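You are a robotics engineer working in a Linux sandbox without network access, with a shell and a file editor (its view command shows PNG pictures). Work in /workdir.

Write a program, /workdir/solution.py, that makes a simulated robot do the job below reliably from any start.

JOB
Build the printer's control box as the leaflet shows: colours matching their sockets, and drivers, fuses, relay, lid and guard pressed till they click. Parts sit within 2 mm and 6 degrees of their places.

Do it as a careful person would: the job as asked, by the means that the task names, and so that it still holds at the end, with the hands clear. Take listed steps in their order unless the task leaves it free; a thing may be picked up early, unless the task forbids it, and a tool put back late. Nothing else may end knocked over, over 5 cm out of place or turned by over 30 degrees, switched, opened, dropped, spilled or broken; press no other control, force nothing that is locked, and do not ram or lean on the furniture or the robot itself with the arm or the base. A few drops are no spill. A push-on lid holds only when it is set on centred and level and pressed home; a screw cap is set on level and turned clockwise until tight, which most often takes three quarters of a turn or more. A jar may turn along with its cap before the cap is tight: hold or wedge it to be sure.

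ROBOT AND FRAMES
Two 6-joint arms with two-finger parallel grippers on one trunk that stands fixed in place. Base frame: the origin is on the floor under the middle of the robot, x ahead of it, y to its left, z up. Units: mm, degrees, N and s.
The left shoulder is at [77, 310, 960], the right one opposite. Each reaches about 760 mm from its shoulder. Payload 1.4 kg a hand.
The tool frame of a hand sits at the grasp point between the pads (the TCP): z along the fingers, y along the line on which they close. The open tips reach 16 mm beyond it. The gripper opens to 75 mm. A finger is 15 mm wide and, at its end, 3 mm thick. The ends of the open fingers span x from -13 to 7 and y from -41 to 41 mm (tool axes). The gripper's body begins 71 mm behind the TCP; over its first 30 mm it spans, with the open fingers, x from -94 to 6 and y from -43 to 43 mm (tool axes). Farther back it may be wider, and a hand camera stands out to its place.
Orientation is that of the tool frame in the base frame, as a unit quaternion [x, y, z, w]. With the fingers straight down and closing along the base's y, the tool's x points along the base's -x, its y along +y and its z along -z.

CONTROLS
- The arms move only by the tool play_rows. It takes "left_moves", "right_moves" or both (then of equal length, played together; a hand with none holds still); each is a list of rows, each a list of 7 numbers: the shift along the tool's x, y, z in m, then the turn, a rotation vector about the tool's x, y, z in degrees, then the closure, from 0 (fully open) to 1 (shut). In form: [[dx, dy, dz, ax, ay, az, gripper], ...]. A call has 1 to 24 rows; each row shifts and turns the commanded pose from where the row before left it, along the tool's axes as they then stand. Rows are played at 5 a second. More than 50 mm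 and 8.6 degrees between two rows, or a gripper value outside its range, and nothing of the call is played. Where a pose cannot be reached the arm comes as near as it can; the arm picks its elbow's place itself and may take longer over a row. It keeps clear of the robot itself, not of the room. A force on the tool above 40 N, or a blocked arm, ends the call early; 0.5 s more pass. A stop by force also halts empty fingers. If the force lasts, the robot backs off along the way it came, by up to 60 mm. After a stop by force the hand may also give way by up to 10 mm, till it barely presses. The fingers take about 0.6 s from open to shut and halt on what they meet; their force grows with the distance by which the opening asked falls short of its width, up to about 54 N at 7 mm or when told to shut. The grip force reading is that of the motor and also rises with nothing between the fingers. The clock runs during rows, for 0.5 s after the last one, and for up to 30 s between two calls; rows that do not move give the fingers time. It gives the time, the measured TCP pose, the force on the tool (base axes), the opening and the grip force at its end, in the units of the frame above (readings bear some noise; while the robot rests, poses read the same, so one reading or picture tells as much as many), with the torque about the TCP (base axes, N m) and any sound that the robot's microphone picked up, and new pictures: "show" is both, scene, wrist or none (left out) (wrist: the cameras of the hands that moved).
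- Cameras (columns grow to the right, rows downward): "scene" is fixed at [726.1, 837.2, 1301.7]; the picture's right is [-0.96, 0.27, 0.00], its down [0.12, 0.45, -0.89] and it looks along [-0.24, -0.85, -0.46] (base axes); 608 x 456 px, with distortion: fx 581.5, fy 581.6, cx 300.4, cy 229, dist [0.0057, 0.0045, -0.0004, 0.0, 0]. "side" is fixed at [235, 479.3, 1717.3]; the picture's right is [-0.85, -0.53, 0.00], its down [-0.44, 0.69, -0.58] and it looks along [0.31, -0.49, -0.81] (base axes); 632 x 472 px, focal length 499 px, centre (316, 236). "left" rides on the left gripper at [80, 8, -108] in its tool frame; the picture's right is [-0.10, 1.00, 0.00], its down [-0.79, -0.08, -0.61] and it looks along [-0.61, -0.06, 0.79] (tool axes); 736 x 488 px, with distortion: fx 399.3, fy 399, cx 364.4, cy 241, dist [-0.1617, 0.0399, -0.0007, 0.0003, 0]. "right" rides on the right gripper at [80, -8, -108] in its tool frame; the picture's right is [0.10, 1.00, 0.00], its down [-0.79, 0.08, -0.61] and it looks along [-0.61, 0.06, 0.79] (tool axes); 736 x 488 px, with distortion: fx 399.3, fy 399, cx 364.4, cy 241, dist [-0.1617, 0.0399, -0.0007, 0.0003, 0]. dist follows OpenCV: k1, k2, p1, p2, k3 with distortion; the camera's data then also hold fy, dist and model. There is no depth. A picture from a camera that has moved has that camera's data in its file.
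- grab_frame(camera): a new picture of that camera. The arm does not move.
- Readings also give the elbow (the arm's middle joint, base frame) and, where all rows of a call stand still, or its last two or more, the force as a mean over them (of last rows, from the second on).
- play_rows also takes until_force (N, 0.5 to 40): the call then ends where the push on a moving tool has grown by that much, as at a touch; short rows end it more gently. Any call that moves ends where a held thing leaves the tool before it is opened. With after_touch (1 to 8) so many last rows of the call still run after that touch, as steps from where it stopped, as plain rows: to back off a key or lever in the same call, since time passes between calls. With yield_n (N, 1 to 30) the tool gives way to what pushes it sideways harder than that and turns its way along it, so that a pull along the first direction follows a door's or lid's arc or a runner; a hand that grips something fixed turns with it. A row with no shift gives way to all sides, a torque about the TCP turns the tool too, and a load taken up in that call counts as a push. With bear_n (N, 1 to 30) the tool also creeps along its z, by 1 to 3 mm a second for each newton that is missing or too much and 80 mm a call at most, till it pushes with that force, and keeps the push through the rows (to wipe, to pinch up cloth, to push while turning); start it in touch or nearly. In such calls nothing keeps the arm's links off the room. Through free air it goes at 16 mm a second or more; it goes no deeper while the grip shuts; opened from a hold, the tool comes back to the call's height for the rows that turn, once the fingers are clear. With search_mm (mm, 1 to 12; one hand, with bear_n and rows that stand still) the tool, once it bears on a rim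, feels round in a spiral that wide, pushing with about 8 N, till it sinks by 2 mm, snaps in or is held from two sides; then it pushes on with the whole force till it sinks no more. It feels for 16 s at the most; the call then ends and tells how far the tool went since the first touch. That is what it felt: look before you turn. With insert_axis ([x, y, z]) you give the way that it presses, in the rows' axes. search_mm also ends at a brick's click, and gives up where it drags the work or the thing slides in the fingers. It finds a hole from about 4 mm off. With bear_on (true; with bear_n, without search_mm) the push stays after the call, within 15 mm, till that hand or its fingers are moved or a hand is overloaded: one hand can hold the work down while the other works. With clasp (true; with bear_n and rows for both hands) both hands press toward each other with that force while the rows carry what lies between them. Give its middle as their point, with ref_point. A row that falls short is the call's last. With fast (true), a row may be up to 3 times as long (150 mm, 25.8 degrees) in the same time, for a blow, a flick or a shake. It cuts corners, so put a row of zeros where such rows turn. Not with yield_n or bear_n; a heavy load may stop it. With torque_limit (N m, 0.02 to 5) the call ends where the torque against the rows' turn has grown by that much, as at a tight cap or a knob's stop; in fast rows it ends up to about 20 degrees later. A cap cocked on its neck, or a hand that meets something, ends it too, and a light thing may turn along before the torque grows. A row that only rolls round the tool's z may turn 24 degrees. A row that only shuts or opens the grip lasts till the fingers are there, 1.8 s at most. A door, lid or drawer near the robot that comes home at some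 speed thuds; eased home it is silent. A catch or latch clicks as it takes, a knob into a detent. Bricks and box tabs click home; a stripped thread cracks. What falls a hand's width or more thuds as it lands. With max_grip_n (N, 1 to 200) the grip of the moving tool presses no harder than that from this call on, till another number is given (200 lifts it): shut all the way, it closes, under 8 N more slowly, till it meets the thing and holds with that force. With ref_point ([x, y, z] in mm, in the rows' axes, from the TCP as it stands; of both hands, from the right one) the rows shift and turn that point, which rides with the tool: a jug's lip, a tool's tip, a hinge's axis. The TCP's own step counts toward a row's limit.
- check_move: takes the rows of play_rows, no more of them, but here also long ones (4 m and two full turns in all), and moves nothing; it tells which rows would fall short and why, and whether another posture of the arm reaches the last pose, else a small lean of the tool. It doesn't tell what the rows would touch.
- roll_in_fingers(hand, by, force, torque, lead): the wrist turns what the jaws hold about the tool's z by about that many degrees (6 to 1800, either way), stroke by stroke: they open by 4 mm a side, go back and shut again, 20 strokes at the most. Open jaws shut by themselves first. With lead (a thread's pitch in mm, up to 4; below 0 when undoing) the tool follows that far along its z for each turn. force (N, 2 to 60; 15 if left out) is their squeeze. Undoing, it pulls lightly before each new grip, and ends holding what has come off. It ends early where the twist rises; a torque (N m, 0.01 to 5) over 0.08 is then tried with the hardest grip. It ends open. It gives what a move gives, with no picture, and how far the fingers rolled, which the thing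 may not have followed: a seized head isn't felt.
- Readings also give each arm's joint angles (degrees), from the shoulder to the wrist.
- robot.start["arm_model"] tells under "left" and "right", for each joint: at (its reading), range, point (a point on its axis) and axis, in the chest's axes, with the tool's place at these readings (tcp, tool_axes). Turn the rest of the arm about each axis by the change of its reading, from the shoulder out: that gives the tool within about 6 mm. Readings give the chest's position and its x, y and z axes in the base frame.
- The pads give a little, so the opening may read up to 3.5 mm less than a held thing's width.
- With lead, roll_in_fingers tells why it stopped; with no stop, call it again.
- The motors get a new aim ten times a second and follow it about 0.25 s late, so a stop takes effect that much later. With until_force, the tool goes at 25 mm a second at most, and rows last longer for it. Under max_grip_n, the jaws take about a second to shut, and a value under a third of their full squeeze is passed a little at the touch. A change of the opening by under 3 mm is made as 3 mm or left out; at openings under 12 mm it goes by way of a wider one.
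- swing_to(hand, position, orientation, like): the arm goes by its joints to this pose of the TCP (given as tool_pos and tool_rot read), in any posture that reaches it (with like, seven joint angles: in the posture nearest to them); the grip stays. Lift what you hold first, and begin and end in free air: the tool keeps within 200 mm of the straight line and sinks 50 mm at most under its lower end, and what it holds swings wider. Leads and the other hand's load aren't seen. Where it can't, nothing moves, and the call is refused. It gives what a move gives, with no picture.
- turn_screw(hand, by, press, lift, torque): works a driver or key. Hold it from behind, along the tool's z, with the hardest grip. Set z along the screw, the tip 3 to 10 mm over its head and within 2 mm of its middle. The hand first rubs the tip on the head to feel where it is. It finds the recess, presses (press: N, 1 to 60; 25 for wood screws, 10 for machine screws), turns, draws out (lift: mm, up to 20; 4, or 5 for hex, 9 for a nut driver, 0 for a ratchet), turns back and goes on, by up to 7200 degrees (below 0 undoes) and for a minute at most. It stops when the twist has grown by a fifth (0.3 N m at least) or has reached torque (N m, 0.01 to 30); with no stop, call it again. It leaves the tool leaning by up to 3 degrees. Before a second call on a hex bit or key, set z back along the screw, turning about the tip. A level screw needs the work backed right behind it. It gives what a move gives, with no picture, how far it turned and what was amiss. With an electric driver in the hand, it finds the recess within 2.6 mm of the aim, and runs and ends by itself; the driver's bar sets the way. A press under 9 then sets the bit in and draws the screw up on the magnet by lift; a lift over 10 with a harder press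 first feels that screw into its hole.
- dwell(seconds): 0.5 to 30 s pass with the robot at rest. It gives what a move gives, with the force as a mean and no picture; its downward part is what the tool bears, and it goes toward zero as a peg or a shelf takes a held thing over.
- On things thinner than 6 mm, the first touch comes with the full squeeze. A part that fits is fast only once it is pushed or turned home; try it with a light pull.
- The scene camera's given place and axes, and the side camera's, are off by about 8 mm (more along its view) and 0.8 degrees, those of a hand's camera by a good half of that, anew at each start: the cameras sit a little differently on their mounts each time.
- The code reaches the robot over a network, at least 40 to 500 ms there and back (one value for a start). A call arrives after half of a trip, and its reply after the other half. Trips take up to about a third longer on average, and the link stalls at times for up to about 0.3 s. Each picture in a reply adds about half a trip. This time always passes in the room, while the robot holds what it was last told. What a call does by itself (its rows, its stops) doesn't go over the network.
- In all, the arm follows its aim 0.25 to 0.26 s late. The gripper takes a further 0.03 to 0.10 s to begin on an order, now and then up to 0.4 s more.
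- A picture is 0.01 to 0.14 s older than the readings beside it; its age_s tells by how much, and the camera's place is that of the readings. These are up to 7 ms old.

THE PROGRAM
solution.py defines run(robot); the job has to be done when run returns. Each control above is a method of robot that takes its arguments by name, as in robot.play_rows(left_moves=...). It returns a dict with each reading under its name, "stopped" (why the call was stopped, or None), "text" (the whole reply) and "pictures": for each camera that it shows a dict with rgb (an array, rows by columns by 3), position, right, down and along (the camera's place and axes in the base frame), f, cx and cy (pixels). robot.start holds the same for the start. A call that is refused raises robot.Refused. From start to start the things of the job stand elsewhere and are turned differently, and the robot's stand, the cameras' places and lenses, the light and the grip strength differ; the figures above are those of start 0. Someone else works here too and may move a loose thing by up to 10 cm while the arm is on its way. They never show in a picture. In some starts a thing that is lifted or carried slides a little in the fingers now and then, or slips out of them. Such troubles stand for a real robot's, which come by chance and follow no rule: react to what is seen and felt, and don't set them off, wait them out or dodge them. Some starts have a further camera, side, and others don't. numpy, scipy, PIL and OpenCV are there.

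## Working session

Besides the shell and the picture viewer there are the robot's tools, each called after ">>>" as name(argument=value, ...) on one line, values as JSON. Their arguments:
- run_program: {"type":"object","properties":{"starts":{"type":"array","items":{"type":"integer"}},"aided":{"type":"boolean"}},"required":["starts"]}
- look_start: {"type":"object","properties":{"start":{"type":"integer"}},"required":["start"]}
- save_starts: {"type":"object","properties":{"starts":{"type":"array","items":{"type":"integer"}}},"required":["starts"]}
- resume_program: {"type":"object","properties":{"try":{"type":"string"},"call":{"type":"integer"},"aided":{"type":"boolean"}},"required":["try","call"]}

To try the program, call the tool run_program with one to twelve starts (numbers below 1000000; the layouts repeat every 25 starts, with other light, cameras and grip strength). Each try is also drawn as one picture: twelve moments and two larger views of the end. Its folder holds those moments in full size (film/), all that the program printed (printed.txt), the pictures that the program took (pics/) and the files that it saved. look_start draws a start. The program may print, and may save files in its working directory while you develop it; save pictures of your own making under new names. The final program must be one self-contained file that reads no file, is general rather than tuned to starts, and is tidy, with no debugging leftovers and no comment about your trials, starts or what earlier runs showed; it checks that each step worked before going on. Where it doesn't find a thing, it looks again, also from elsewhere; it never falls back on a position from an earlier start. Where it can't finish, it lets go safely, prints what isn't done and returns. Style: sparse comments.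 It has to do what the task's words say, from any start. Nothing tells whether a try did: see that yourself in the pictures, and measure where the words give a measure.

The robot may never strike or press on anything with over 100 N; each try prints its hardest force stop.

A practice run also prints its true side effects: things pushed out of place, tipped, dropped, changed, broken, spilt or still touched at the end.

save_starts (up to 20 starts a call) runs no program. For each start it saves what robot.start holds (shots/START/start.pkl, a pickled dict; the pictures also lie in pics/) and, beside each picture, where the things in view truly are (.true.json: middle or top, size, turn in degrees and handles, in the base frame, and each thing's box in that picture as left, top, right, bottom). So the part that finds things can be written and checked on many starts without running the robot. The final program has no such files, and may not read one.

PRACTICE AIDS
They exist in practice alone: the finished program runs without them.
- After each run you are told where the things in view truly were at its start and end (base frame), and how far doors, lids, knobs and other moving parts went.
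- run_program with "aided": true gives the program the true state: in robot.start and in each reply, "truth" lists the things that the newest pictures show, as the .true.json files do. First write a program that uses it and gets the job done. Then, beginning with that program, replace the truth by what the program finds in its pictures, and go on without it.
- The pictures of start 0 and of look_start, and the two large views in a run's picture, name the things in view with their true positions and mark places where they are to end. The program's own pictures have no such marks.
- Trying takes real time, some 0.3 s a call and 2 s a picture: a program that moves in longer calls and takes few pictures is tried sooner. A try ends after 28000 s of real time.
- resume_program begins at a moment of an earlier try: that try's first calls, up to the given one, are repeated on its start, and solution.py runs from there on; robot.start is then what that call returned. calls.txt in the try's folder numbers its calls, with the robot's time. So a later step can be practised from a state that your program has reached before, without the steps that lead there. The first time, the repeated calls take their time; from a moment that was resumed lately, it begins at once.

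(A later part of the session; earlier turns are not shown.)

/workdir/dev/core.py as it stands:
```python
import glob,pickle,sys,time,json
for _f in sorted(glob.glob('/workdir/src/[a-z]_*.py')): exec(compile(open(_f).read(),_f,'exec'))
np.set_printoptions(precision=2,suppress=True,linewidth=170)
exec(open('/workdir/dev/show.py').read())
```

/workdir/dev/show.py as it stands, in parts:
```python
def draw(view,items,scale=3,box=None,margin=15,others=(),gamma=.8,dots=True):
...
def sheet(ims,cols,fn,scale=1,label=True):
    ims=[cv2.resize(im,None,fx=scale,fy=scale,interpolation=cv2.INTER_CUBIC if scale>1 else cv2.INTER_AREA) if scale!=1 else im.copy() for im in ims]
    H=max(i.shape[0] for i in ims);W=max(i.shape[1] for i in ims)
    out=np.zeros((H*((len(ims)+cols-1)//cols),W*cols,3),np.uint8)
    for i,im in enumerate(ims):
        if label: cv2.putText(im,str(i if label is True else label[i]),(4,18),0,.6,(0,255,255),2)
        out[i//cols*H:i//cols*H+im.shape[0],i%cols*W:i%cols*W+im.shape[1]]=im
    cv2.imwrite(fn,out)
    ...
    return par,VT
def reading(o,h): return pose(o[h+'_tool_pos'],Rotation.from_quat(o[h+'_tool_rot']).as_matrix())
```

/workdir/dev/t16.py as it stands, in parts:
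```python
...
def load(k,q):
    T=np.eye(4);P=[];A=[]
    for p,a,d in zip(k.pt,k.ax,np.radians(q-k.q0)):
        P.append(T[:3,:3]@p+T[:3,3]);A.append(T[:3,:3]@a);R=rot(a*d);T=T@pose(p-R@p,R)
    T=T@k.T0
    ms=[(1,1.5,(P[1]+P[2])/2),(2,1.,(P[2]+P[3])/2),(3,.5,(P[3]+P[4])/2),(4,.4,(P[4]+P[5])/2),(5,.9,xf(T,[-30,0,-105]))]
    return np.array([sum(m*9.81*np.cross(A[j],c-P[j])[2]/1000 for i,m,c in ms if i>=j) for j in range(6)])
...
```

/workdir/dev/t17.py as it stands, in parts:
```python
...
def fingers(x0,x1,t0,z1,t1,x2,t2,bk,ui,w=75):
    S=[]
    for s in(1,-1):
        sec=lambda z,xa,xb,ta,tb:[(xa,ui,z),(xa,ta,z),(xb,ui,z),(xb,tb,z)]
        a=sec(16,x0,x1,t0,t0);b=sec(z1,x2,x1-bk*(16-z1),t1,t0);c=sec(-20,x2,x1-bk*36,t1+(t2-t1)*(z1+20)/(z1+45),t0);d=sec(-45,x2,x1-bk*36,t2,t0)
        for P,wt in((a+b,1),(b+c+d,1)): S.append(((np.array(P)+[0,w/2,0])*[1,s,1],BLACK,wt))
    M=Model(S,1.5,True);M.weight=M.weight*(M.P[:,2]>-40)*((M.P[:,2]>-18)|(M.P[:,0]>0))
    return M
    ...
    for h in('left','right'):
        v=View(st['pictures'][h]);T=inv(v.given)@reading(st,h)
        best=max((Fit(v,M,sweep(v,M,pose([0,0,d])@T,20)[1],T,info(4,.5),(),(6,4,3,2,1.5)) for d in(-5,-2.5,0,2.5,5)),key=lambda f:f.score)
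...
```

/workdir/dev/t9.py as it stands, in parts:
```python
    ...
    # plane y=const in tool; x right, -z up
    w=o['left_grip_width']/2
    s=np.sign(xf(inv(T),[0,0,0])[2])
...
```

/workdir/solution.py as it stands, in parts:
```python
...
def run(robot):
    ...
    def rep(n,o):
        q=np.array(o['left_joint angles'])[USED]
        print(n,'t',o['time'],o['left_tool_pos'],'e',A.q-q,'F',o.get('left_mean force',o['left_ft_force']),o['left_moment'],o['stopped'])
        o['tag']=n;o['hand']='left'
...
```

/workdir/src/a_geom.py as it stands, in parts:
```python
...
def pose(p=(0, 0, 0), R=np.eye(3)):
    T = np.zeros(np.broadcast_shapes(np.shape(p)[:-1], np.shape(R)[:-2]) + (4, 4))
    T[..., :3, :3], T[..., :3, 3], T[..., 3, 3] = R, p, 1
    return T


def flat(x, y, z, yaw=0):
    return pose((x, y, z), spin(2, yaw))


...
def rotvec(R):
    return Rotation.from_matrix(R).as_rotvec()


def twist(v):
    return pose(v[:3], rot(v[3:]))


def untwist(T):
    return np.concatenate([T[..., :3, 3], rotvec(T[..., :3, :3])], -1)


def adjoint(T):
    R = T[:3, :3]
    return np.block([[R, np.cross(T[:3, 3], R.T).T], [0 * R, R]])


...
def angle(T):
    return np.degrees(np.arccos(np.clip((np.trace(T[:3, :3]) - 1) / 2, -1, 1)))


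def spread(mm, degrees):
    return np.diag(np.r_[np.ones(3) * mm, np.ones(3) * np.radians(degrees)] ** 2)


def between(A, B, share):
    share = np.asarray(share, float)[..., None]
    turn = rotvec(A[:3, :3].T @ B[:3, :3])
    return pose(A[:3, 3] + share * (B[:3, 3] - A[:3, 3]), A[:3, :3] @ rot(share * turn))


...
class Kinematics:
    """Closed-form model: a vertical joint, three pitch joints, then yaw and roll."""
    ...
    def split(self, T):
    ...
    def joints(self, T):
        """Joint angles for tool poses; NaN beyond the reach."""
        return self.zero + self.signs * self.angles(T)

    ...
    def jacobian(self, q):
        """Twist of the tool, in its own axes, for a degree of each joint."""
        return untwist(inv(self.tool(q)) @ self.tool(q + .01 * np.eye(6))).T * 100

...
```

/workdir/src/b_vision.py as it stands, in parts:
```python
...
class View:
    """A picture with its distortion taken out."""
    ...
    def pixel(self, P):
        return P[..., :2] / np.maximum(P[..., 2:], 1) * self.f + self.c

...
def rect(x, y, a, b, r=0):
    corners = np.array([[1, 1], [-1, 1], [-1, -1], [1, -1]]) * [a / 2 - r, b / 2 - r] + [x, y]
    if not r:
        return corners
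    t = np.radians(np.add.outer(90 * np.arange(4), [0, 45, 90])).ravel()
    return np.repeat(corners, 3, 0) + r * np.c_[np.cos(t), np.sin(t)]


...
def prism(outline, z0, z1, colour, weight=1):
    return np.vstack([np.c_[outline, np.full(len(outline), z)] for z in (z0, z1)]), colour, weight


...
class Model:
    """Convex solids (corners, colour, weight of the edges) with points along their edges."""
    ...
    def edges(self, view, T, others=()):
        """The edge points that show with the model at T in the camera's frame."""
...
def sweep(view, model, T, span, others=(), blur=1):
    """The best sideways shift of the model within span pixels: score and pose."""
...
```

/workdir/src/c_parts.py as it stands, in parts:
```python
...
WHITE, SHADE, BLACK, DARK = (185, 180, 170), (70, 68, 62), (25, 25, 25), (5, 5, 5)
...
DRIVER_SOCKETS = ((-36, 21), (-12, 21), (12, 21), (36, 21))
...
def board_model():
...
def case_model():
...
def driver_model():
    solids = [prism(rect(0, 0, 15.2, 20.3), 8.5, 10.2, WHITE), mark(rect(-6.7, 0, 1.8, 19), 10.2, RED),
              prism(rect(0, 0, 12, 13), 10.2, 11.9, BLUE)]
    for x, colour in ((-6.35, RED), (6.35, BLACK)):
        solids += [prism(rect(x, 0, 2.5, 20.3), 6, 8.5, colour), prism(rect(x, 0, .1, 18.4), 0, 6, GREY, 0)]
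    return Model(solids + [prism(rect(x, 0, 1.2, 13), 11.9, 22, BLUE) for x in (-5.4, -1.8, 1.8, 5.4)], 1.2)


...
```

View /workdir/v/a.png

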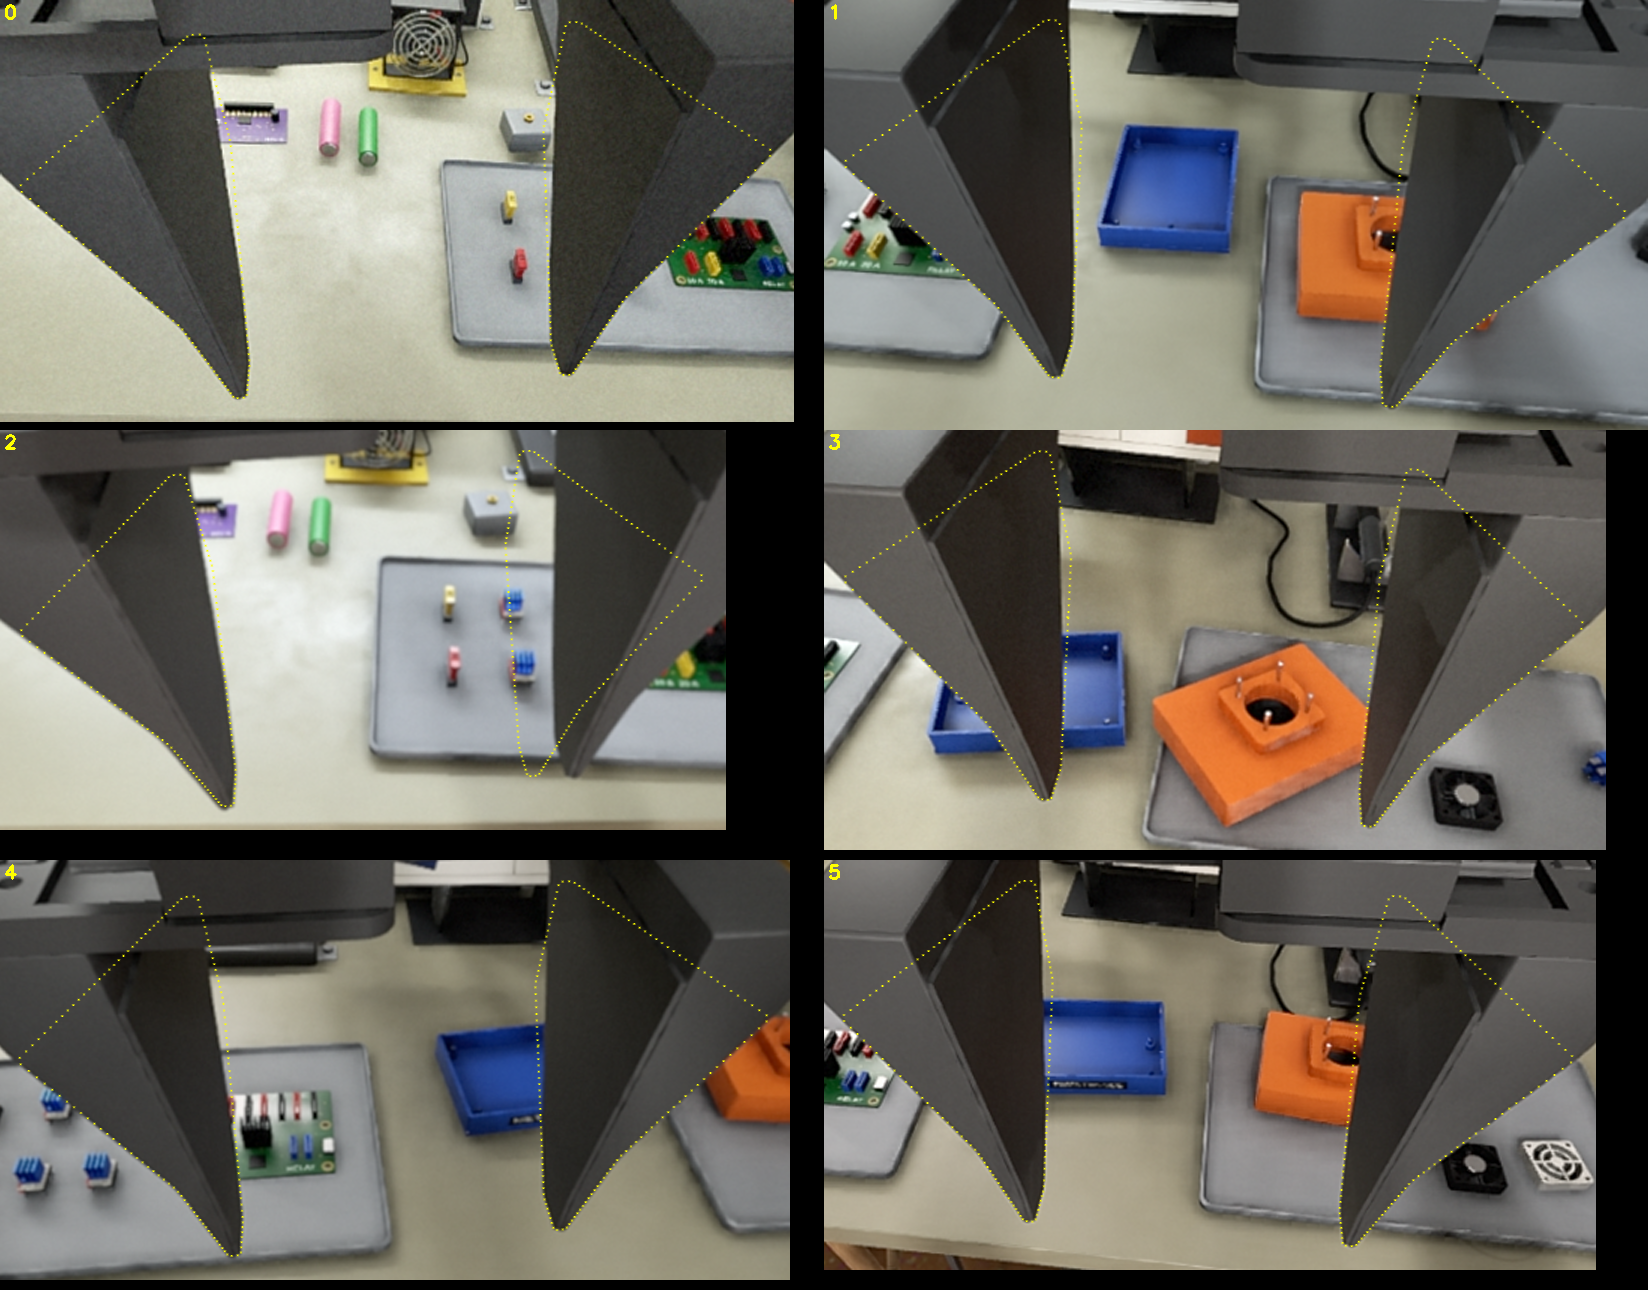

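```bash
cd /workdir/src
cat >> c_parts.py <<'E'
def finger_solids(side, opening, pad):
    """One finger in the tool's frame, grown by pad."""
    def section(z, front, back, thick):
        return [(front + pad, -pad, z), (front + pad, thick + pad, z), (back - pad, -pad, z), (back - pad, 2.8 + pad, z)]

    tip, kink = section(16 + pad, 5, -4.9, 2.8), section(-10.2, 4.5, -32.7, 7.9)
    root = section(-45, 4.5, -88, 22.4) + section(-32, 4.5, -60, 17) + (section(-64, 4.5, -88, 24) if pad else [])
    return [((np.array(P) + [0, opening / 2, 0]) * [1, side, 1], BLACK, 0 if pad else 1) for P in (tip + kink, kink + root)]


def finger_outline(opening):
    model = Model(finger_solids(1, opening, 0) + finger_solids(-1, opening, 0), outline_only=True)
    model.weight *= (model.P[:, 2] > -4) | (model.P[:, 2] > -40) & (model.P[:, 0] > 3)
    return model


def hand_model(opening):
    return Model(finger_solids(1, opening, .7) + finger_solids(-1, opening, .7)
                 + [prism(rect(-43, 0, 102, opening + 70), -130, -57, BLACK, 0)])
E
cat > d_world.py <<'E'
# ---------------------------------------------------------------- where everything is

TABLE, TRAY = 750., 754.


class Thing:
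    """T is the pose in the parent's frame: the room (None), an arm's camera or another thing."""

    def __init__(self, name, model, turns=1, least=.4):
        self.name, self.model, self.turns, self.least = name, model, turns, least
        self.T = self.parent = self.slot = None


class World:
    """A Kalman filter over the things' poses and each arm's errors.

    An arm's errors are four terms a joint (offset, gain, curve and a local wander), the play of the
    first joint and the camera's seat on its mount.
    """
    WANDER = np.array([.15, .1, .1, .12, .12, .12])
    ERRORS = np.r_[np.full(6, 2.5), np.full(6, 1.5), np.full(6, .6), WANDER, .1, 4, 4, 4, np.full(3, .006)]

    def __init__(self, arms, things):
        self.arms, self.things, size = arms, things, 0
        for item in (*arms, *things):
            count = len(self.ERRORS) if item in arms else 6
            item.slot, size = np.arange(size, size + count), size + count
        self.x, self.P = np.zeros(size), np.zeros((size, size))
        for arm in arms:
            arm.world, arm.seen_at = self, arm.q
            self.P[arm.slot, arm.slot] = self.ERRORS ** 2
            self.x[arm.slot[24]] = .2

    @staticmethod
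    def terms(arm, q):
        u = np.radians(q - [15, 55, 70, 50, 90, 0])
        one = np.ones_like(u)
        return np.concatenate([t[..., None] * np.eye(6) for t in (one, u, u * u, one)]
                              + [(one * np.eye(6)[0] * -arm.lash)[..., None]], -1)

    def error(self, arm, q):
        """True joint angles less their readings."""
        return self.terms(arm, q) @ self.x[arm.slot[:25]]

    def locate(self, item, camera=True):
        """Pose in the room, and its twist about the room's origin for a change of the state."""
        G = np.zeros((6, len(self.x)))
        if item is None:
            return np.eye(4), G
        if item in self.arms:
            q = item.q + self.error(item, item.q)
            T = item.kin.tool(q)
            G[:, item.slot[:25]] = adjoint(T) @ item.kin.jacobian(q) @ self.terms(item, item.q)
            if camera:
                T = T @ item.mount @ twist(self.x[item.slot[25:]])
                G[:, item.slot[25:]] = adjoint(T)
            return T, G
        base, G = self.locate(item.parent)
        G[:, item.slot] += adjoint(base @ pose(item.T[:3, 3]))
        return base @ item.T, G

    def where(self, item):
        """The pose of a thing or of an arm's tool."""
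        return self.locate(item, False)[0]

    def relative(self, arm, item):
        """Pose in the arm's camera, its twist for a change of the state, and that twist's covariance."""
        (C, Gc), (T, G) = self.locate(arm), self.locate(item, False)
        J = adjoint(inv(T)) @ (G - Gc)
        return inv(C) @ T, J, J @ self.P @ J.T + spread(.01, .005)

    def put(self, thing, T, mm=(15, 15, .3), degrees=(.3, .3, 10), parent=None):
        thing.T, thing.parent = T, parent
        self.P[thing.slot], self.P[:, thing.slot] = 0, 0
        self.loosen(thing, mm, degrees, np.eye(3))

    def loosen(self, thing, mm, degrees, axes=None, about=None):
        """Let a thing have moved along and round these axes of its parent (the room's if left out)."""
        if axes is None:
            axes = self.locate(thing.parent)[0][:3, :3].T
        A = adjoint(pose(np.zeros(3) if about is None else about - thing.T[:3, 3], axes))
        self.P[np.ix_(thing.slot, thing.slot)] += A @ spread(np.array(mm), np.array(degrees)) @ A.T

    def attach(self, thing, parent):
        (T, G), (base, Gb) = self.locate(thing), self.locate(parent)
        thing.T, thing.parent = inv(base) @ T, parent
        A = np.eye(len(self.x))
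        A[thing.slot] = adjoint(inv(base @ pose(thing.T[:3, 3]))) @ (G - Gb)
        self.P = A @ self.P @ A.T

    def age(self, arm):
        """The wander is forgotten as the joints move on."""
        keep = np.exp(-np.abs(arm.q - arm.seen_at) / [1.5, 8, 8, 8, 8, 8] - .02)
        i, arm.seen_at = arm.slot[18:24], arm.q
        self.x[i] *= keep
        self.P[i] *= keep[:, None]
        self.P[:, i] *= keep
        self.P[i, i] += self.WANDER ** 2 * (1 - keep ** 2)
        self.P[arm.slot[:6], arm.slot[:6]] += .05 ** 2 * (1 - keep)

    def learn(self, arm, item, fit):
        T, J, S = self.relative(arm, item)
        sight = np.r_[T[:3, 3] @ T[:3, :3], 0, 0, 0]
        floor = spread(.03, .1) + np.outer(sight, sight) * .0015 ** 2 + S * .04 ** 2
        damp = np.linalg.inv(np.eye(6) + fit.H @ floor)
        H, prior = damp @ fit.H, np.linalg.inv(S)
        after = np.linalg.inv(H + prior)
        gain = self.P @ J.T @ prior
        step = gain @ after @ damp @ (fit.H + prior) @ untwist(inv(T) @ fit.T)
        self.P -= gain @ (S - after) @ gain.T
        self.P = (self.P + self.P.T) / 2
        for a in self.arms:
            self.x[a.slot] += step[a.slot]
        for thing in self.things:
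            if thing.T is not None:
                d = step[thing.slot]
                thing.T = pose(thing.T[:3, 3] + d[:3], rot(d[3:]) @ thing.T[:3, :3])

    def screens(self, arm, thing=None):
        """What may hide the thing, in the camera's frame."""
        back = inv(self.locate(arm)[0])
        return ([(a.shape(), back @ self.where(a)) for a in self.arms]
                + [(t.model, back @ self.where(t)) for t in self.things if t is not thing and t.T is not None])

    def match(self, view, model, T, S, others, slack=5):
        """The best fit of a model about T, searched as widely as the covariance S asks."""
        prior = np.linalg.inv(S)
        e = model.edges(view, T, others)
        if len(e['i']) < 15:
            return None
        P = e['P'][::max(1, len(e['P']) // 60)]
        flow = (view.pixel(xf(T @ np.array([twist(v) for v in 1e-4 * np.eye(6)]), P)) - view.pixel(xf(T, P))) * 1e4
        mean = flow.mean(1)
        shift = np.sqrt(np.linalg.eigvalsh(mean.T @ S @ mean)[-1])
        flow = (flow - mean[:, None]).reshape(6, -1)
        root = np.linalg.cholesky(S)
        power, modes = np.linalg.eigh(root.T @ (flow @ flow.T / len(P)) @ root)
        warp, modes = np.sqrt(np.maximum(power, 1e-9)), root @ modes
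        fit = Fit(view, model, T, T, prior, others)
        if max(shift, warp[-1]) < 1.5 and fit.score > .5:
            return fit
        span = int(min(3 * shift, 90)) + slack
        for blur in range(1 + span // 25, 6):
            counts = (1.2 * warp / blur + .3).astype(int)
            if np.prod(2 * counts + 1) <= 36 or blur == 5:
                break
        grid = np.array(list(itertools.product(*(np.arange(-n, n + 1) * 2 * blur / w for n, w in zip(counts, warp)))))
        grid = grid[np.argsort((grid ** 2).sum(1))[:36]]
        tries = sorted((sweep(view, model, T @ twist(modes @ g), span, others, blur) for g in grid), key=lambda t: -t[0])
        reaches = (4 * blur, 2.5 * blur, 4, 2.5, 1.5)[2 * (blur == 1):]
        fits = [fit] + [Fit(view, model, guess, T, prior, others, reaches) for _, guess in tries[:3]]
        return max(fits, key=lambda f: f.score * min(1, f.seen / max(g.seen for g in fits) / .8)
                   - .002 * f.surprise if f.seen else -9)

    def track(self, arm, view, thing):
        """Fit a thing where it is expected. True if it is there, False if not, None if it is out of sight."""
        T, _, S = self.relative(arm, thing)
        fit = self.match(view, thing.model, T, S, self.screens(arm, thing))
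        if fit is None or fit.seen < 20:
            return None
        if fit.score < thing.least or fit.surprise > 60:
            return False
        self.learn(arm, thing, fit)
        return True

    def calibrate(self, arm, view):
        """Find the camera's seat from the outline of the fingers."""
        T, _, S = self.relative(arm, arm)
        fit = self.match(view, finger_outline(arm.width), T, S, ())
        if fit is None or fit.score < .5:
            return False
        self.learn(arm, arm, fit)
        return True
E
cat > e_arm.py <<'E'
# ---------------------------------------------------------------- moving a soft arm

class Trouble(Exception):
    pass


class Arm:
    """q holds the joint angles as read and cmd as commanded; goals are true poses of the tool."""
    STIFFNESS = np.radians([80, 80, 80, 14, 10, 10])

    def __init__(self, robot, name):
        self.robot, self.name, self.kin = robot, name, Kinematics(robot.start, name)
        self.world = self.slot = self.seen_at = self.held = None
        self.lash, self.closure, self.q, self.sounds = 0., 0., self.kin.q0, []
        self.drag = np.zeros((2, 6))
        self.shapes = {}
        self.read(robot.start, False)
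        self.view = View(robot.start['pictures'][name])
        self.mount = inv(self.kin.tool(self.q)) @ self.view.given
        self.cmd = self.q

    def shape(self):
        opening = round(self.width * 2) / 2
        if opening not in self.shapes:
            self.shapes[opening] = hand_model(opening)
        return self.shapes[opening]

    def read(self, reply, pictures=True):
        picture = reply.get('pictures', {}).get(self.name) if pictures else None
        self.view = View(picture) if picture else None
        key = self.name + '_'
        if self.view:
            T = self.view.given @ inv(self.mount)
        else:
            T = pose(reply[key + 'tool_pos'], Rotation.from_quat(reply[key + 'tool_rot']).as_matrix())
        q = self.kin.joints(T)
        if np.isnan(q).any():
            q = np.delete(reply[key + 'joint angles'], 2)
        self.lash, self.q = np.clip(self.lash + (q[0] - self.q[0]) / .2, -1, 1), q
        self.width = reply[key + 'grip_width']
        self.force = np.array(reply.get(key + 'mean force', reply[key + 'ft_force']), float)
        self.sounds += [line for line in reply['text'].split('\n') if 'sound' in line or 'hear' in line]

    def sync(self, q=None):
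        """Make the commanded pose known again by giving it outright."""
        q = self.q if q is None else q
        T = self.kin.tool(q)
        reply = self.robot.swing_to(hand=self.name, position=T[:3, 3].tolist(), like=np.insert(q, 2, 0).tolist(),
                                    orientation=Rotation.from_matrix(T[:3, :3]).as_quat().tolist())
        self.cmd = q
        self.read(reply)

    def play(self, commands, still=0, show=False, closure=None, **options):
        """Command these joint angles, one set a row."""
        self.closure = self.closure if closure is None else closure
        path = [self.cmd]
        for q in commands:
            if np.isnan(q).any():
                raise Trouble('a pose is out of reach')
            step = inv(self.kin.tool(path[-1])) @ self.kin.tool(q)
            count = int(max(np.linalg.norm(step[:3, 3]) / 45, angle(step) / 7.8)) + 1
            path += list(np.linspace(path[-1], q, count + 1)[1:])
        path = np.array(path + [path[-1]] * still)
        T = self.kin.tool(path)
        steps = untwist(inv(T[:-1]) @ T[1:]) * np.repeat([.001, 180 / np.pi], 3)
        rows = np.c_[np.where(np.abs(steps) < 1e-9, 0, steps), np.full(len(steps), self.closure)].tolist()
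        for i in range(0, len(rows), 24):
            last = dict(show='wrist') if show and i + 24 >= len(rows) else {}
            reply = self.robot.play_rows(**{self.name + '_moves': rows[i:i + 24]}, **options, **last)
            self.read(reply)
            if reply['stopped'] or 'out of reach' in reply['text']:
                self.sync()
                raise Trouble('the %s arm was stopped: %s' % (self.name, reply['stopped'] or 'out of reach'))
        self.cmd = path[-1]

    def look(self, *things):
        """Track these things in a fresh picture."""
        if self.view is None:
            self.play([], 1, show=True)
        view, self.view = self.view, None
        self.last = view
        self.world.age(self)
        return [self.world.track(self, view, thing) for thing in things]

    def tool(self):
        return self.world.where(self)

    def solve(self, T):
        """The joint readings at which the tool is truly at T."""
        true = q = self.kin.joints(T)
        for _ in range(2):
            q = true - self.world.error(self, q)
        return q

    def friction(self, q, way):
        """How far the command has to lead each joint to keep it moving that way."""
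        w = xf(self.kin.tool(q), self.kin.wrist) - self.kin.base
        band = np.array([.27, .5 + .0026 * np.hypot(w[0], w[1]), .95, .9, .9, .9])
        return way * (band + np.where(way > 0, *self.drag))

    def follow(self, qs, show=False, still=3, closure=None, **options):
        """Lead the joints along these readings against their friction, then let them rest."""
        qs = np.array([self.q, *qs])
        ahead = np.arange(len(qs) - 1)
        commands = []
        for i in ahead:
            rest = qs[min(i + 5, len(qs) - 1)] - qs[max(min(i, len(qs) - 6), 0)]
            commands.append(qs[i + 1] + self.friction(qs[i + 1], np.sign(rest) * (np.abs(rest) > .12)))
        self.play(commands + [commands[-1]] * still + [qs[-1]], 1, show, closure, **options)

    def move(self, *goals, speed=30, **options):
        """Go straight from goal to goal at about speed mm a row, easing off at the end."""
        corners = [self.tool(), *goals]
        lengths = [max(np.linalg.norm((inv(A) @ B)[:3, 3]), angle(inv(A) @ B) * 4.5, .01)
                   for A, B in zip(corners, goals)]
        ends = np.cumsum([0, *lengths])
        left, marks = 0., []
        while left < ends[-1] - .2 or not marks:
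            marks.insert(0, ends[-1] - left)
            left += min(speed, 1 + .9 * left, 6 + .5 * (ends[-1] - left))
        legs = np.clip(np.searchsorted(ends, marks) - 1, 0, len(goals) - 1)
        self.follow([self.solve(between(corners[k], goals[k], (m - ends[k]) / lengths[k]))
                     for m, k in zip(marks, legs)], **options)

    def nudge(self, dq, show=False):
        """Pulse the joints on by dq and learn their friction from how far they got."""
        q, way = self.q, np.sign(dq)
        rows = 2 if np.abs(dq).max() < .6 else 4
        self.play([q + dq + self.friction(q, way)] * rows + [q + dq], 1, show)
        short = np.clip((dq - (self.q - q)) * way, -.4, .4)
        stuck = np.abs(self.q - q) < .03
        for side, moved in enumerate((way > 0, way < 0)):
            self.drag[side] += moved * np.where(stuck, np.maximum(.6 * short, .1), .5 * short)
        self.drag = np.clip(self.drag, -.6, .8)

    def creep(self, goal, point, mm, degrees, rise=0., tries=25):
        """Bring a point of the tool within mm (x, y, height) of its place at goal, or rise mm above it.

        With a rise, it aims so that lowering the shoulder alone sets the point on its place. x and y are
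        along and across the fingers' plane.
        """
        for attempt in range(tries + 1):
            T = self.tool()
            level = np.c_[np.cross(goal[:3, 1], UP), goal[:3, 1], UP].T
            A = np.kron(np.eye(2), level @ T[:3, :3]) @ adjoint(pose(-point))
            J = A @ self.kin.jacobian(self.q + self.world.error(self, self.q))
            miss = np.r_[level @ (xf(goal, point) - xf(T, point)), level @ rotvec(goal[:3, :3] @ T[:3, :3].T)]
            W = np.eye(6)
            if rise:
                W[:2, 2] = -J[:2, 1] / J[2, 1]
            miss = W @ miss + rise * np.eye(6)[2]
            scale = 1 / np.r_[mm, np.radians(degrees)] / (1 + max(0, attempt - 12) * .08)
            J, miss = scale[:, None] * (W @ J), scale * miss
            if np.abs(miss).max() < 1 or attempt == tries:
                return np.abs(miss).max() < 1
            best = np.inf, None
            for chosen in itertools.product((0, 1), repeat=6):
                K = J * chosen
                noise = (K * K).sum(0)
                dq = np.linalg.solve(K.T @ K + np.diag(.03 * noise + .01), K.T @ miss)
                cost = ((miss - K @ dq) ** 2).sum() + noise @ (.06 ** 2 + .03 * dq ** 2)
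                if any(chosen) and cost < best[0]:
                    best = cost, dq
            self.nudge(np.clip(best[1], -2.5, 2.5))

    def grip(self, opening, force=None, show=False):
        options = {} if force is None else dict(max_grip_n=force)
        self.play([], 5 if force else 3, show, 1 - opening / 75, **options)

    def lean(self, force, point):
        """The lead of the commands that makes a point of the tool push with this force."""
        T = self.tool()
        J = T[:3, :3] @ (adjoint(pose(-point)) @ self.kin.jacobian(self.q))[:3]
        return J.T @ force * (180 / np.pi / 1000) / self.STIFFNESS
E
cat > /workdir/dev/hooks.py <<'E'
import pickle, time
np.set_printoptions(precision=2, suppress=True, linewidth=190)
LOOKS=[];VERB=[1];CUR={}
_match=World.match
def match(self,view,model,T,S,others,slack=5):
    t=time.process_time();f=_match(self,view,model,T,S,others,slack);CUR['fit']=(f,T,S,time.process_time()-t);return f
World.match=match
_track=World.track
def track(self,arm,view,thing):
    r=_track(self,arm,view,thing);f,T,S,dt=CUR['fit']
    CUR.setdefault('log',[]).append('%s %s'%(thing.name,'-' if f is None or not f.seen else '%s%.2f n%d s%.0f'%('' if r else 'NO ',f.score,f.seen,f.surprise)))
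    return r
World.track=track
_look=Arm.look
def look(self,*things):
    CUR['log']=[];r=_look(self,*things);w=self.world
    items=[(t.model,w.relative(self,t)[0]) for t in things if t.T is not None]
    others=[s for s in w.screens(self) if not any(s[0] is m and np.allclose(s[1],T) for m,T in items)]
    n=len(LOOKS);LOOKS.append(1)
    cv2.imwrite('look%03d.jpg'%n,draw(self.last,items,1.5,[40,20,824,532],others=others),[1,88])
    with open('looks.pkl','ab') as fh: pickle.dump(dict(n=n,hand=self.name,q=self.q,width=self.width,pic=CUR.get('pic'+self.name),x=w.x.copy(),cam=w.locate(self)[0],tool=self.tool(),things={t.name:(w.where(t),getattr(t.parent,'name',None)) for t in w.things if t.T is not None}),fh)
    if VERB[0]: LOG('  look%03d'%n,self.name[0],'; '.join(CUR['log']))
    return r
Arm.look=look
_read=Arm.read
def read(self,reply,pictures=True):
    _read(self,reply,pictures);CUR['t']=reply['time'];CUR['reply']=reply
    if 'truth' in reply: CUR['truth']=reply['truth']
    if self.view is not None: CUR['pic'+self.name]=reply['pictures'][self.name]
    extra=[l for l in reply['text'].split('\n') if not l.startswith(('left_','right_','chest','time','left joints','right joints','truth'))]
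    if extra and pictures: LOG('   >>',extra)
Arm.read=read
_f=[]
def LOG(*a):
    with open('log.txt','a') as fh: print('%6.1f'%CUR.get('t',0),*a,file=fh)
E
cat > /workdir/build.py <<'E'
import glob,sys
src='\n\n'.join(open(f).read().rstrip('\n')+'\n' for f in sorted(glob.glob('/workdir/src/[a-z]_*.py')))
for f in sys.argv[1:]: src+='\n\n'+open(f'/workdir/dev/{f}.py').read()
open('/workdir/solution.py','w').write(src);compile(src,'s','exec')
E
cat > /workdir/dev/x1.py <<'E'
PINCH=np.array([-1.,0,12])
def hold(point,yaw,tilt):
    R=aim(yaw,tilt);return pose(np.array(point)-R@PINCH,R)
def up(T,h): return pose([0,0,h])@T
def err(A,B): return untwist(inv(A)@B)*[1,1,1,57.3,57.3,57.3]
def run(robot):
    L,R=Arm(robot,'left'),Arm(robot,'right')
    board=Thing('board',board_model());case=Thing('case',case_model(),least=.3);dm=driver_model()
    drivers=[Thing('driver%d'%i,dm) for i in range(4)]
    w=World([L,R],[board,case,*drivers])
    tr={}
    for t in robot.start['truth']: tr.setdefault(t['name'],[]).append(t)
    put=lambda th,t,z:w.put(th,flat(*t['centre'][:2],z,t['yaw']),(8,8,.3),(.3,.3,3))
    put(board,tr['main board'][0],TRAY);put(case,tr['controller case'][0],TABLE)
    for d,t in zip(drivers,sorted(tr['stepper driver'],key=lambda t:(t['centre'][1]//20,t['centre'][0]))): put(d,t,TRAY)
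    for a in(L,R):
        LOG(w.calibrate(a,a.view),w.calibrate(a,a.view),w.x[a.slot[25:]]);a.view=None;a.sync()
    R.move(hold([300,-400,930],0,0))
    tilt=20
    def pick(a,th,point,opening):
        G=hold(point,90,tilt)
        for h in(70,25):
            a.move(up(w.where(th)@G,h)@pose([0,0,-.4*h]),show=True,closure=1-(75 if h>50 else opening)/75);a.look(*{board:1,th:1})
        a.move(up(w.where(th)@G,3),speed=8,show=True);a.look(*{board:1,th:1})
        t=CUR['t'];ok=a.creep(w.where(th)@G,PINCH,(1,.5,.8),(1,1.5,1.5));LOG('creep',ok,CUR['t']-t,err(w.where(th)@G,a.tool()))
        a.grip(0,30,True);LOG('width',a.width)
        w.attach(th,a);w.loosen(th,(.7,.7,.3),(1.5,1.5,1.5));a.look(th)
        LOG('in hand',err(inv(G),inv(a.tool())@w.where(th)))
        a.move(up(a.tool(),35),speed=10,show=True);w.loosen(th,(.3,.3,.3),(1,1,1));a.look(th)
        LOG('in hand',err(inv(G),inv(a.tool())@w.where(th)))
    def seat(a,th,base,S,touch,depth,maxf):
        def goal(h=0): return up(w.where(base)@S,h)@inv(inv(a.tool())@w.where(th))
        def pt(): return (inv(a.tool())@w.where(th))[:3,3]
        def rel(): return err(w.where(base)@S,w.where(th))
        for h in(touch+35,touch+8):
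            a.move(goal(h),speed=20,show=True);w.loosen(th,(.1,.1,.1),(.2,.2,.2));a.look(base,th);LOG('hover',rel())
        for i in range(3):
            t=CUR['t'];ok=a.creep(goal(touch),pt(),(.2,.2,1),(1,1,.5),rise=2.5);r=rel();a.look(base,th);LOG('creep',ok,CUR['t']-t,r,'->',rel(),a.drag.ravel())
            if np.abs(r-rel())[:2].max()<.15: break
        dq=np.eye(6)[1]*(rel()[2]-touch+1)/6.5
        a.play([a.q+a.friction(a.q,np.sign(dq))+dq*k for k in(.3,.6,1,1)],2,True);w.loosen(base,(.3,.3,0),(0,0,.3));w.loosen(th,(.1,.1,.1),(.5,.5,.5));a.look(base,th);LOG('touch',rel(),a.force)
        for F in(2,5,10,15,20,26,32):
            if F>maxf: break
            way=np.sign(a.solve(up(a.tool(),-3))-a.q)*[0,1,1,1,0,0]
            c=a.q+a.lean(-UP*F,pt())+a.friction(a.q,way)*.7
            a.play([(a.cmd+c)/2,c],3,True);w.loosen(base,(1,1,0),(0,0,1));w.loosen(th,(.3,.3,.5),(1,1,1));a.look(base,th);LOG('press',F,rel(),a.force,a.width)
            if rel()[2]<.5 and F>4: break
        a.play([(a.cmd+a.q)/2,a.q],2)
    try:
        L.move(up(w.where(board)@hold([2,-9,17],90,0),130),show=True);L.look(board);L.look(board,case)
        L.move(up(w.where(case)@hold([0,0,0],60,10),130),show=True);L.look(board,case)
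        pick(L,board,[2,-9,17],36)
        seat(L,board,case,flat(0,0,11),5.4,5.4,5)
        L.grip(34);w.attach(board,None);L.move(up(L.tool(),50),speed=12,show=True);w.put(board,w.where(case)@flat(0,0,11),(1,1,.3),(.3,.3,1));L.look(board,case);LOG('board',err(w.where(case),w.where(board)))
        w.attach(case,board)
        for d,(x,y) in zip(drivers,DRIVER_SOCKETS):
            pick(L,d,[0,0,18],30)
            seat(L,d,board,flat(x,y,3.1),6,6,32)
            L.grip(21);w.attach(d,board);L.move(up(L.tool(),35),speed=8,show=True);w.loosen(d,(.5,.5,.5),(1,1,1));w.loosen(board,(1,1,0),(0,0,1));L.look(board,d);LOG('after',err(w.where(board)@flat(x,y,3.1),w.where(d)))
    except Trouble as e: LOG('TROUBLE',e)
    print(open('log.txt').read()[-1500:])
E
cd /workdir; python build.py show hooks x1; python - <<'E'
exec(open('/workdir/dev/core.py').read())
class Rb: pass
import os;os.chdir('/tmp')
for s in (0,1,2,5,12,14,20):
    r=Rb();r.start=pickle.load(open(f'/workdir/shots/{s}/start.pkl','rb'))
    L,R=Arm(r,'left'),Arm(r,'right');w=World([L,R],[])
    for a in(L,R):
        t=time.time();print(s,w.calibrate(a,a.view),w.calibrate(a,a.view),w.x[a.slot[25:]],np.sqrt(np.diag(w.relative(a,a)[2])),'%.1f'%(time.time()-t))
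E
```

```text
0 True True [ 0.61 -5.65  1.91  0.   -0.   -0.01] [0.12 0.09 0.19 0.   0.   0.  ] 0.2
0 True True [ 0.94  2.41  5.55  0.01  0.01 -0.  ] [0.11 0.1  0.2  0.   0.   0.  ] 0.1
1 True True [-0.16 -0.9  10.    0.    0.01  0.01] [0.11 0.1  0.18 0.   0.   0.  ] 0.2
1 True True [-0.89 -4.35  1.15 -0.   -0.   -0.  ] [0.12 0.1  0.19 0.   0.   0.  ] 0.1
2 True True [ 2.83  0.15  1.62  0.   -0.   -0.01] [0.12 0.1  0.19 0.   0.   0.  ] 0.2
2 True True [ 5.61  1.38 -0.48  0.    0.01  0.01] [0.12 0.1  0.2  0.   0.   0.  ] 0.1
5 True True [ 0.71 -0.15 -8.58  0.    0.   -0.  ] [0.13 0.1  0.21 0.   0.   0.  ] 0.2
5 True True [ 6.71 -3.93  8.47 -0.    0.01 -0.  ] [0.12 0.1  0.18 0.   0.   0.  ] 0.1
12 True True [-0.41  1.64 -6.95 -0.01 -0.    0.  ] [0.12 0.1  0.21 0.   0.   0.  ] 0.2
12 True True [ 3.08 -6.98 12.73  0.   -0.   -0.01] [0.11 0.09 0.17 0.   0.   0.  ] 0.1
14 True True [ 1.19 -0.32 11.01  0.01 -0.   -0.  ] [0.11 0.1  0.18 0.   0.   0.  ] 0.2
14 True True [ 5.74  0.73  6.82 -0.    0.    0.  ] [0.11 0.1  0.18 0.   0.   0.  ] 0.2
20 True True [ 0.83 -1.1  12.41 -0.   -0.   -0.  ] [0.11 0.1  0.18 0.   0.   0.  ] 0.2
20 True True [-5.08 -1.97  4.23  0.    0.    0.  ] [0.12 0.1  0.19 0.   0.   0.  ] 0.1
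```

```bash
cd /workdir; sed -i 's/.1, 4, 4, 4, np.full(3, .006)/.1, 4, 4, 8, np.full(3, .006)/' src/d_world.py; python build.py show hooks x1
```

```text
(no output)
```

>>> run_program(starts=[6], aided=true)

```text
start 6: the program ran to its end; ended at 138 s after 67 calls; force stops 0; side effects: cb driver1 is still touched; picture: runs/009_start6/film.png
truly, at the start (base frame, mm): controller case middle [411.0, -39.0, 761.0], turned -89.0 degrees; main board middle [387.0, 133.0, 765.0], turned -88.0 degrees; case fan middle [334.0, -430.0, 759.0], turned 150.0 degrees; stepper driver middle [347.0, 271.0, 765.0], turned -88.0 degrees; stepper driver middle [348.0, 229.0, 765.0], turned -88.0 degrees; stepper driver middle [412.0, 274.0, 765.0], turned -88.0 degrees; stepper driver middle [413.0, 232.0, 765.0], turned -88.0 degrees; blade fuse middle [345.0, 319.0, 764.0], turned -88.0 degrees; blade fuse middle [410.0, 321.0, 764.0], turned -88.0 degrees; relay middle [483.0, -507.0, 758.0], turned 98.0 degrees; case lid middle [384.0, -217.0, 781.0], turned 33.0 degrees; fan guard middle [361.0, -335.0, 758.0], turned -51.0 degrees; board tray middle [379.0, 210.0, 755.0], turned -88.0 degrees; lid tray middle [370.0, -301.0, 754.0], turned -86.0 degrees; brass insert middle [530.0, 290.0, 772.0], slid to 0.0 (shut 0.0, open 3.0); sensor block middle [530.0, 290.0, 761.0], turned -82.0 degrees
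truly, at the end (base frame, mm): controller case middle [411.0, -39.0, 761.0], turned -89.0 degrees; main board middle [411.0, -39.0, 772.0], turned -89.0 degrees; case fan middle [334.0, -430.0, 759.0], turned 150.0 degrees; stepper driver middle [347.0, 271.0, 765.0], turned -88.0 degrees; stepper driver middle [432.0, -1.0, 782.0], turned -89.0 degrees; stepper driver middle [412.0, 274.0, 765.0], turned -88.0 degrees; stepper driver middle [413.0, 232.0, 765.0], turned -88.0 degrees; blade fuse middle [345.0, 319.0, 764.0], turned -88.0 degrees; blade fuse middle [410.0, 321.0, 764.0], turned -88.0 degrees; relay middle [483.0, -507.0, 758.0], turned 98.0 degrees; case lid middle [384.0, -217.0, 781.0], turned 33.0 degrees; fan guard middle [361.0, -335.0, 758.0], turned -51.0 degrees; board tray middle [379.0, 210.0, 755.0], turned -88.0 degrees; lid tray middle [370.0, -301.0, 754.0], turned -86.0 degrees; red lead middle [383.0, -570.0, 752.0]; leaflet middle [676.0, -65.0, 919.0], turned -90.0 degrees
truly, parts that move: brass insert slides from 0 (shut) to 3 (open) mm: 0 at the start, 0 to 0 on the way, 0 at the end
0.60 n733 s88; driver0 0.61 n140 s0
 120.9 creep True 0.9000000000000057 [ 0.63  0.66  8.95 -0.38 -0.4   0.42] -> [ 0.64  0.72  8.95 -0.37 -0.39  0.44] [ 0.   -0.27 -0.2   0.01  0.09  0.2   0.    0.16  0.29  0.06 -0.25  0.1 ]
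 122.8   look027 l board NO 0.59 n719 s78; driver0 0.62 n140 s0
 122.8 touch [-0.29 -0.17  6.34 -0.65 -0.12  0.5 ] [-0.54  0.65  1.21]
 124.7   look028 l board 0.61 n715 s60; driver0 0.62 n139 s0
 124.7 press 2 [ 0.24  2.29 10.12 -0.48 -0.64  0.5 ] [ 0.18 -0.32  1.3 ] 10.8
 126.8   look029 l board 0.59 n736 s9; driver0 0.65 n140 s0
 126.8 press 5 [-1.88 -0.04  7.96 -0.62 -0.14  0.39] [-0.48  0.24  7.31] 10.8
 128.8   look030 l board 0.60 n733 s10; driver0 0.66 n140 s0
 128.8 press 10 [-1.92 -0.04  8.19 -0.01  0.05  0.51] [-0.11  0.25 12.25] 10.8
 130.8   look031 l board 0.60 n730 s15; driver0 0.64 n140 s0
 130.8 press 15 [-1.87  0.02  8.14  0.18  0.05  0.49] [-0.78  0.9  18.03] 10.8
 133.1   look032 l board 0.60 n714 s49; driver0 0.64 n141 s0
 133.1 press 20 [-1.81  0.19  8.05  0.37  0.24  0.63] [-0.08  0.9  23.49] 10.8
 135.2   look033 l board NO 0.60 n688 s168; driver0 0.64 n139 s0
 135.2 press 26 [-4.05 -1.85  3.16 -0.46  0.88  0.7 ] [-0.03  0.5  28.12] 10.8
 136.9    >> ['stops so far: 1', 'stopped in row 4 (left hand): the arm was blocked; the commanded pose is now the measured one']
 137.8    >> ['stops so far: 1']
 137.8 TROUBLE the left arm was stopped: stopped in row 4 (left hand): the arm was blocked; the commanded pose is now the measured one
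```

```bash
cd /workdir; cut -c1-200 runs/009_start6/log.txt | head -62; cat > dev/lk.py <<'E'
import sys,cv2,numpy as np,glob
exec(open('/workdir/dev/show.py').read())
d=glob.glob('/workdir/runs/%s*'%sys.argv[1])[0];ns=[int(a) for a in sys.argv[2].split(',')];mode=sys.argv[3] if len(sys.argv)>3 else 'f'
ims=[cv2.imread(f'{d}/look{n:03d}.jpg') for n in ns]
if mode=='c': sheet([i[250:700,340:840] for i in ims],3,'/workdir/v/a.png',label=ns)
else: sheet(ims,2 if len(ns)<5 else 3,'/workdir/v/a.png',.7 if len(ns)<5 else .5,label=ns)
E
python dev/lk.py 009 5,9,14,19,26,30
```

```text
   0.0 True True [ 0.3   1.85 -5.97  0.01 -0.   -0.  ]
   1.1 True True [ 1.   -5.2  -1.35  0.   -0.   -0.  ]
   9.8   look000 l board 0.69 n924 s7
  11.2   look001 l board 0.71 n924 s0; case 0.55 n438 s4
  15.7   look002 l board -; case 0.58 n371 s5
  19.7   look003 l board 0.69 n876 s1
  23.0   look004 l board 0.65 n765 s1
  26.2   look005 l board 0.63 n595 s0
  27.8 creep True 1.6000000000000014 [ 0.49  0.14  0.4  -0.22  0.05  0.23]
  30.1 width 19.2
  30.1   look006 l board 0.63 n612 s0
  30.1 in hand [ 0.05  0.98  0.42  0.04 -0.04  0.27]
  33.4   look007 l board 0.60 n613 s0
  33.4 in hand [ 0.04  0.94  0.42  0.1  -0.04  0.32]
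  37.8   look008 l case 0.44 n191 s2; board 0.60 n614 s0
  37.8 hover [-5.55 -1.58 35.37 -0.68  0.74 -0.04]
  41.1   look009 l case 0.49 n278 s4; board 0.61 n613 s0
  41.1 hover [-3.18 -0.54 10.43 -0.12  0.39  0.33]
  47.8   look010 l case 0.53 n287 s0; board 0.62 n613 s0
  47.8 creep True 6.699999999999996 [ 0.71  0.57  7.48 -0.16 -0.23 -0.  ] -> [ 0.63  0.19  7.81 -0.19 -0.23  0.04] [ 0.   -0.09  0.    0.    0.18  0.2   0.    0.09  0.51 -0.07 -0.16 -0.01]
  50.1   look011 l case 0.52 n287 s0; board 0.60 n613 s0
  50.1 creep True 2.3000000000000043 [ 0.59  0.59  7.5  -0.09 -0.18 -0.06] -> [ 0.58  0.22  7.72 -0.17 -0.17 -0.  ] [ 0.   -0.09  0.    0.    0.18  0.2   0.    0.09  0.51 -0.06 -0.16  0.09]
  56.5   look012 l case 0.52 n285 s0; board 0.60 n613 s0
  56.5 creep True 6.399999999999999 [ 0.51  0.32  7.25 -0.18 -0.06  0.02] -> [ 0.46  0.11  7.61 -0.18 -0.15  0.05] [ 0.   -0.09  0.    0.    0.18  0.28  0.    0.1   0.51  0.04 -0.16  0.22]
  58.5   look013 l case 0.53 n284 s4; board 0.61 n613 s0
  58.5 touch [ 0.41  0.18  7.36 -0.1   0.01  0.07] [-0.4  -0.24  3.45]
  60.2   look014 l case 0.52 n284 s1; board 0.60 n613 s0
  60.2 press 2 [ 0.38  0.17  7.31 -0.02  0.09  0.08] [-0.23 -0.39  3.92] 19.2
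  62.5   look015 l case 0.52 n281 s3; board 0.61 n613 s0
  62.5 press 5 [0.34 0.25 7.01 0.13 0.19 0.05] [ 0.57 -0.62  8.96] 19.2
  69.0   look016 l board NO 0.67 n855 s67; case 0.61 n383 s11
  69.0 board [-0.1   0.34 11.02 -0.1  -0.03  0.05]
  74.3   look017 l board 0.41 n575 s3; driver0 0.72 n189 s2
  77.7   look018 l board 0.42 n209 s2; driver0 0.72 n174 s2
  80.7   look019 l board 0.42 n107 s1; driver0 0.74 n180 s5
  83.9 creep True 3.200000000000003 [-0.24  0.09 -0.22 -0.39  0.19 -0.1 ]
  86.5 width 10.8
  86.5   look020 l driver0 0.77 n123 s0
  86.5 in hand [ 0.02  0.56 -0.73  0.68 -0.55 -0.53]
  90.1   look021 l driver0 0.75 n125 s0
  90.1 in hand [ 0.01  0.67 -0.8   0.79 -0.63 -0.41]
  95.2   look022 l board 0.66 n825 s30; driver0 0.70 n138 s1
  95.2 hover [-1.06  2.2  36.98 -0.03  0.19  0.53]
  98.0   look023 l board 0.63 n772 s4; driver0 0.67 n140 s0
  98.0 hover [-2.31 -2.   11.85 -0.43  0.01  0.03]
 117.7   look024 l board NO 0.62 n733 s110; driver0 0.63 n140 s0
 117.7 creep True 19.700000000000003 [ 0.58  0.79  8.61 -0.43 -0.34  0.44] -> [ 0.68  0.63  8.95 -0.39 -0.44  0.45] [ 0.   -0.27 -0.2   0.01  0.09  0.2   0.    0.16  0.29  0.06 -0.25  0.1 ]
 120.0   look025 l board NO 0.62 n732 s98; driver0 0.62 n140 s0
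 120.0 creep True 2.299999999999997 [ 0.6   0.86  8.85 -0.41 -0.33  0.4 ] -> [ 0.63  0.66  8.95 -0.38 -0.4   0.42] [ 0.   -0.27 -0.2   0.01  0.09  0.2   0.    0.16  0.29  0.06 -0.25  0.1 ]
 120.9   look026 l board NO 0.60 n733 s88; driver0 0.61 n140 s0
 120.9 creep True 0.9000000000000057 [ 0.63  0.66  8.95 -0.38 -0.4   0.42] -> [ 0.64  0.72  8.95 -0.37 -0.39  0.44] [ 0.   -0.27 -0.2   0.01  0.09  0.2   0.    0.16  0.29  0.06 -0.25  0.1 ]
 122.8   look027 l board NO 0.59 n719 s78; driver0 0.62 n140 s0
 122.8 touch [-0.29 -0.17  6.34 -0.65 -0.12  0.5 ] [-0.54  0.65  1.21]
 124.7   look028 l board 0.61 n715 s60; driver0 0.62 n139 s0
 124.7 press 2 [ 0.24  2.29 10.12 -0.48 -0.64  0.5 ] [ 0.18 -0.32  1.3 ] 10.8
 126.8   look029 l board 0.59 n736 s9; driver0 0.65 n140 s0
 126.8 press 5 [-1.88 -0.04  7.96 -0.62 -0.14  0.39] [-0.48  0.24  7.31] 10.8
 128.8   look030 l board 0.60 n733 s10; driver0 0.66 n140 s0
 128.8 press 10 [-1.92 -0.04  8.19 -0.01  0.05  0.51] [-0.11  0.25 12.25] 10.8
 130.8   look031 l board 0.60 n730 s15; driver0 0.64 n140 s0
 130.8 press 15 [-1.87  0.02  8.14  0.18  0.05  0.49] [-0.78  0.9  18.03] 10.8
 133.1   look032 l board 0.60 n714 s49; driver0 0.64 n141 s0
```

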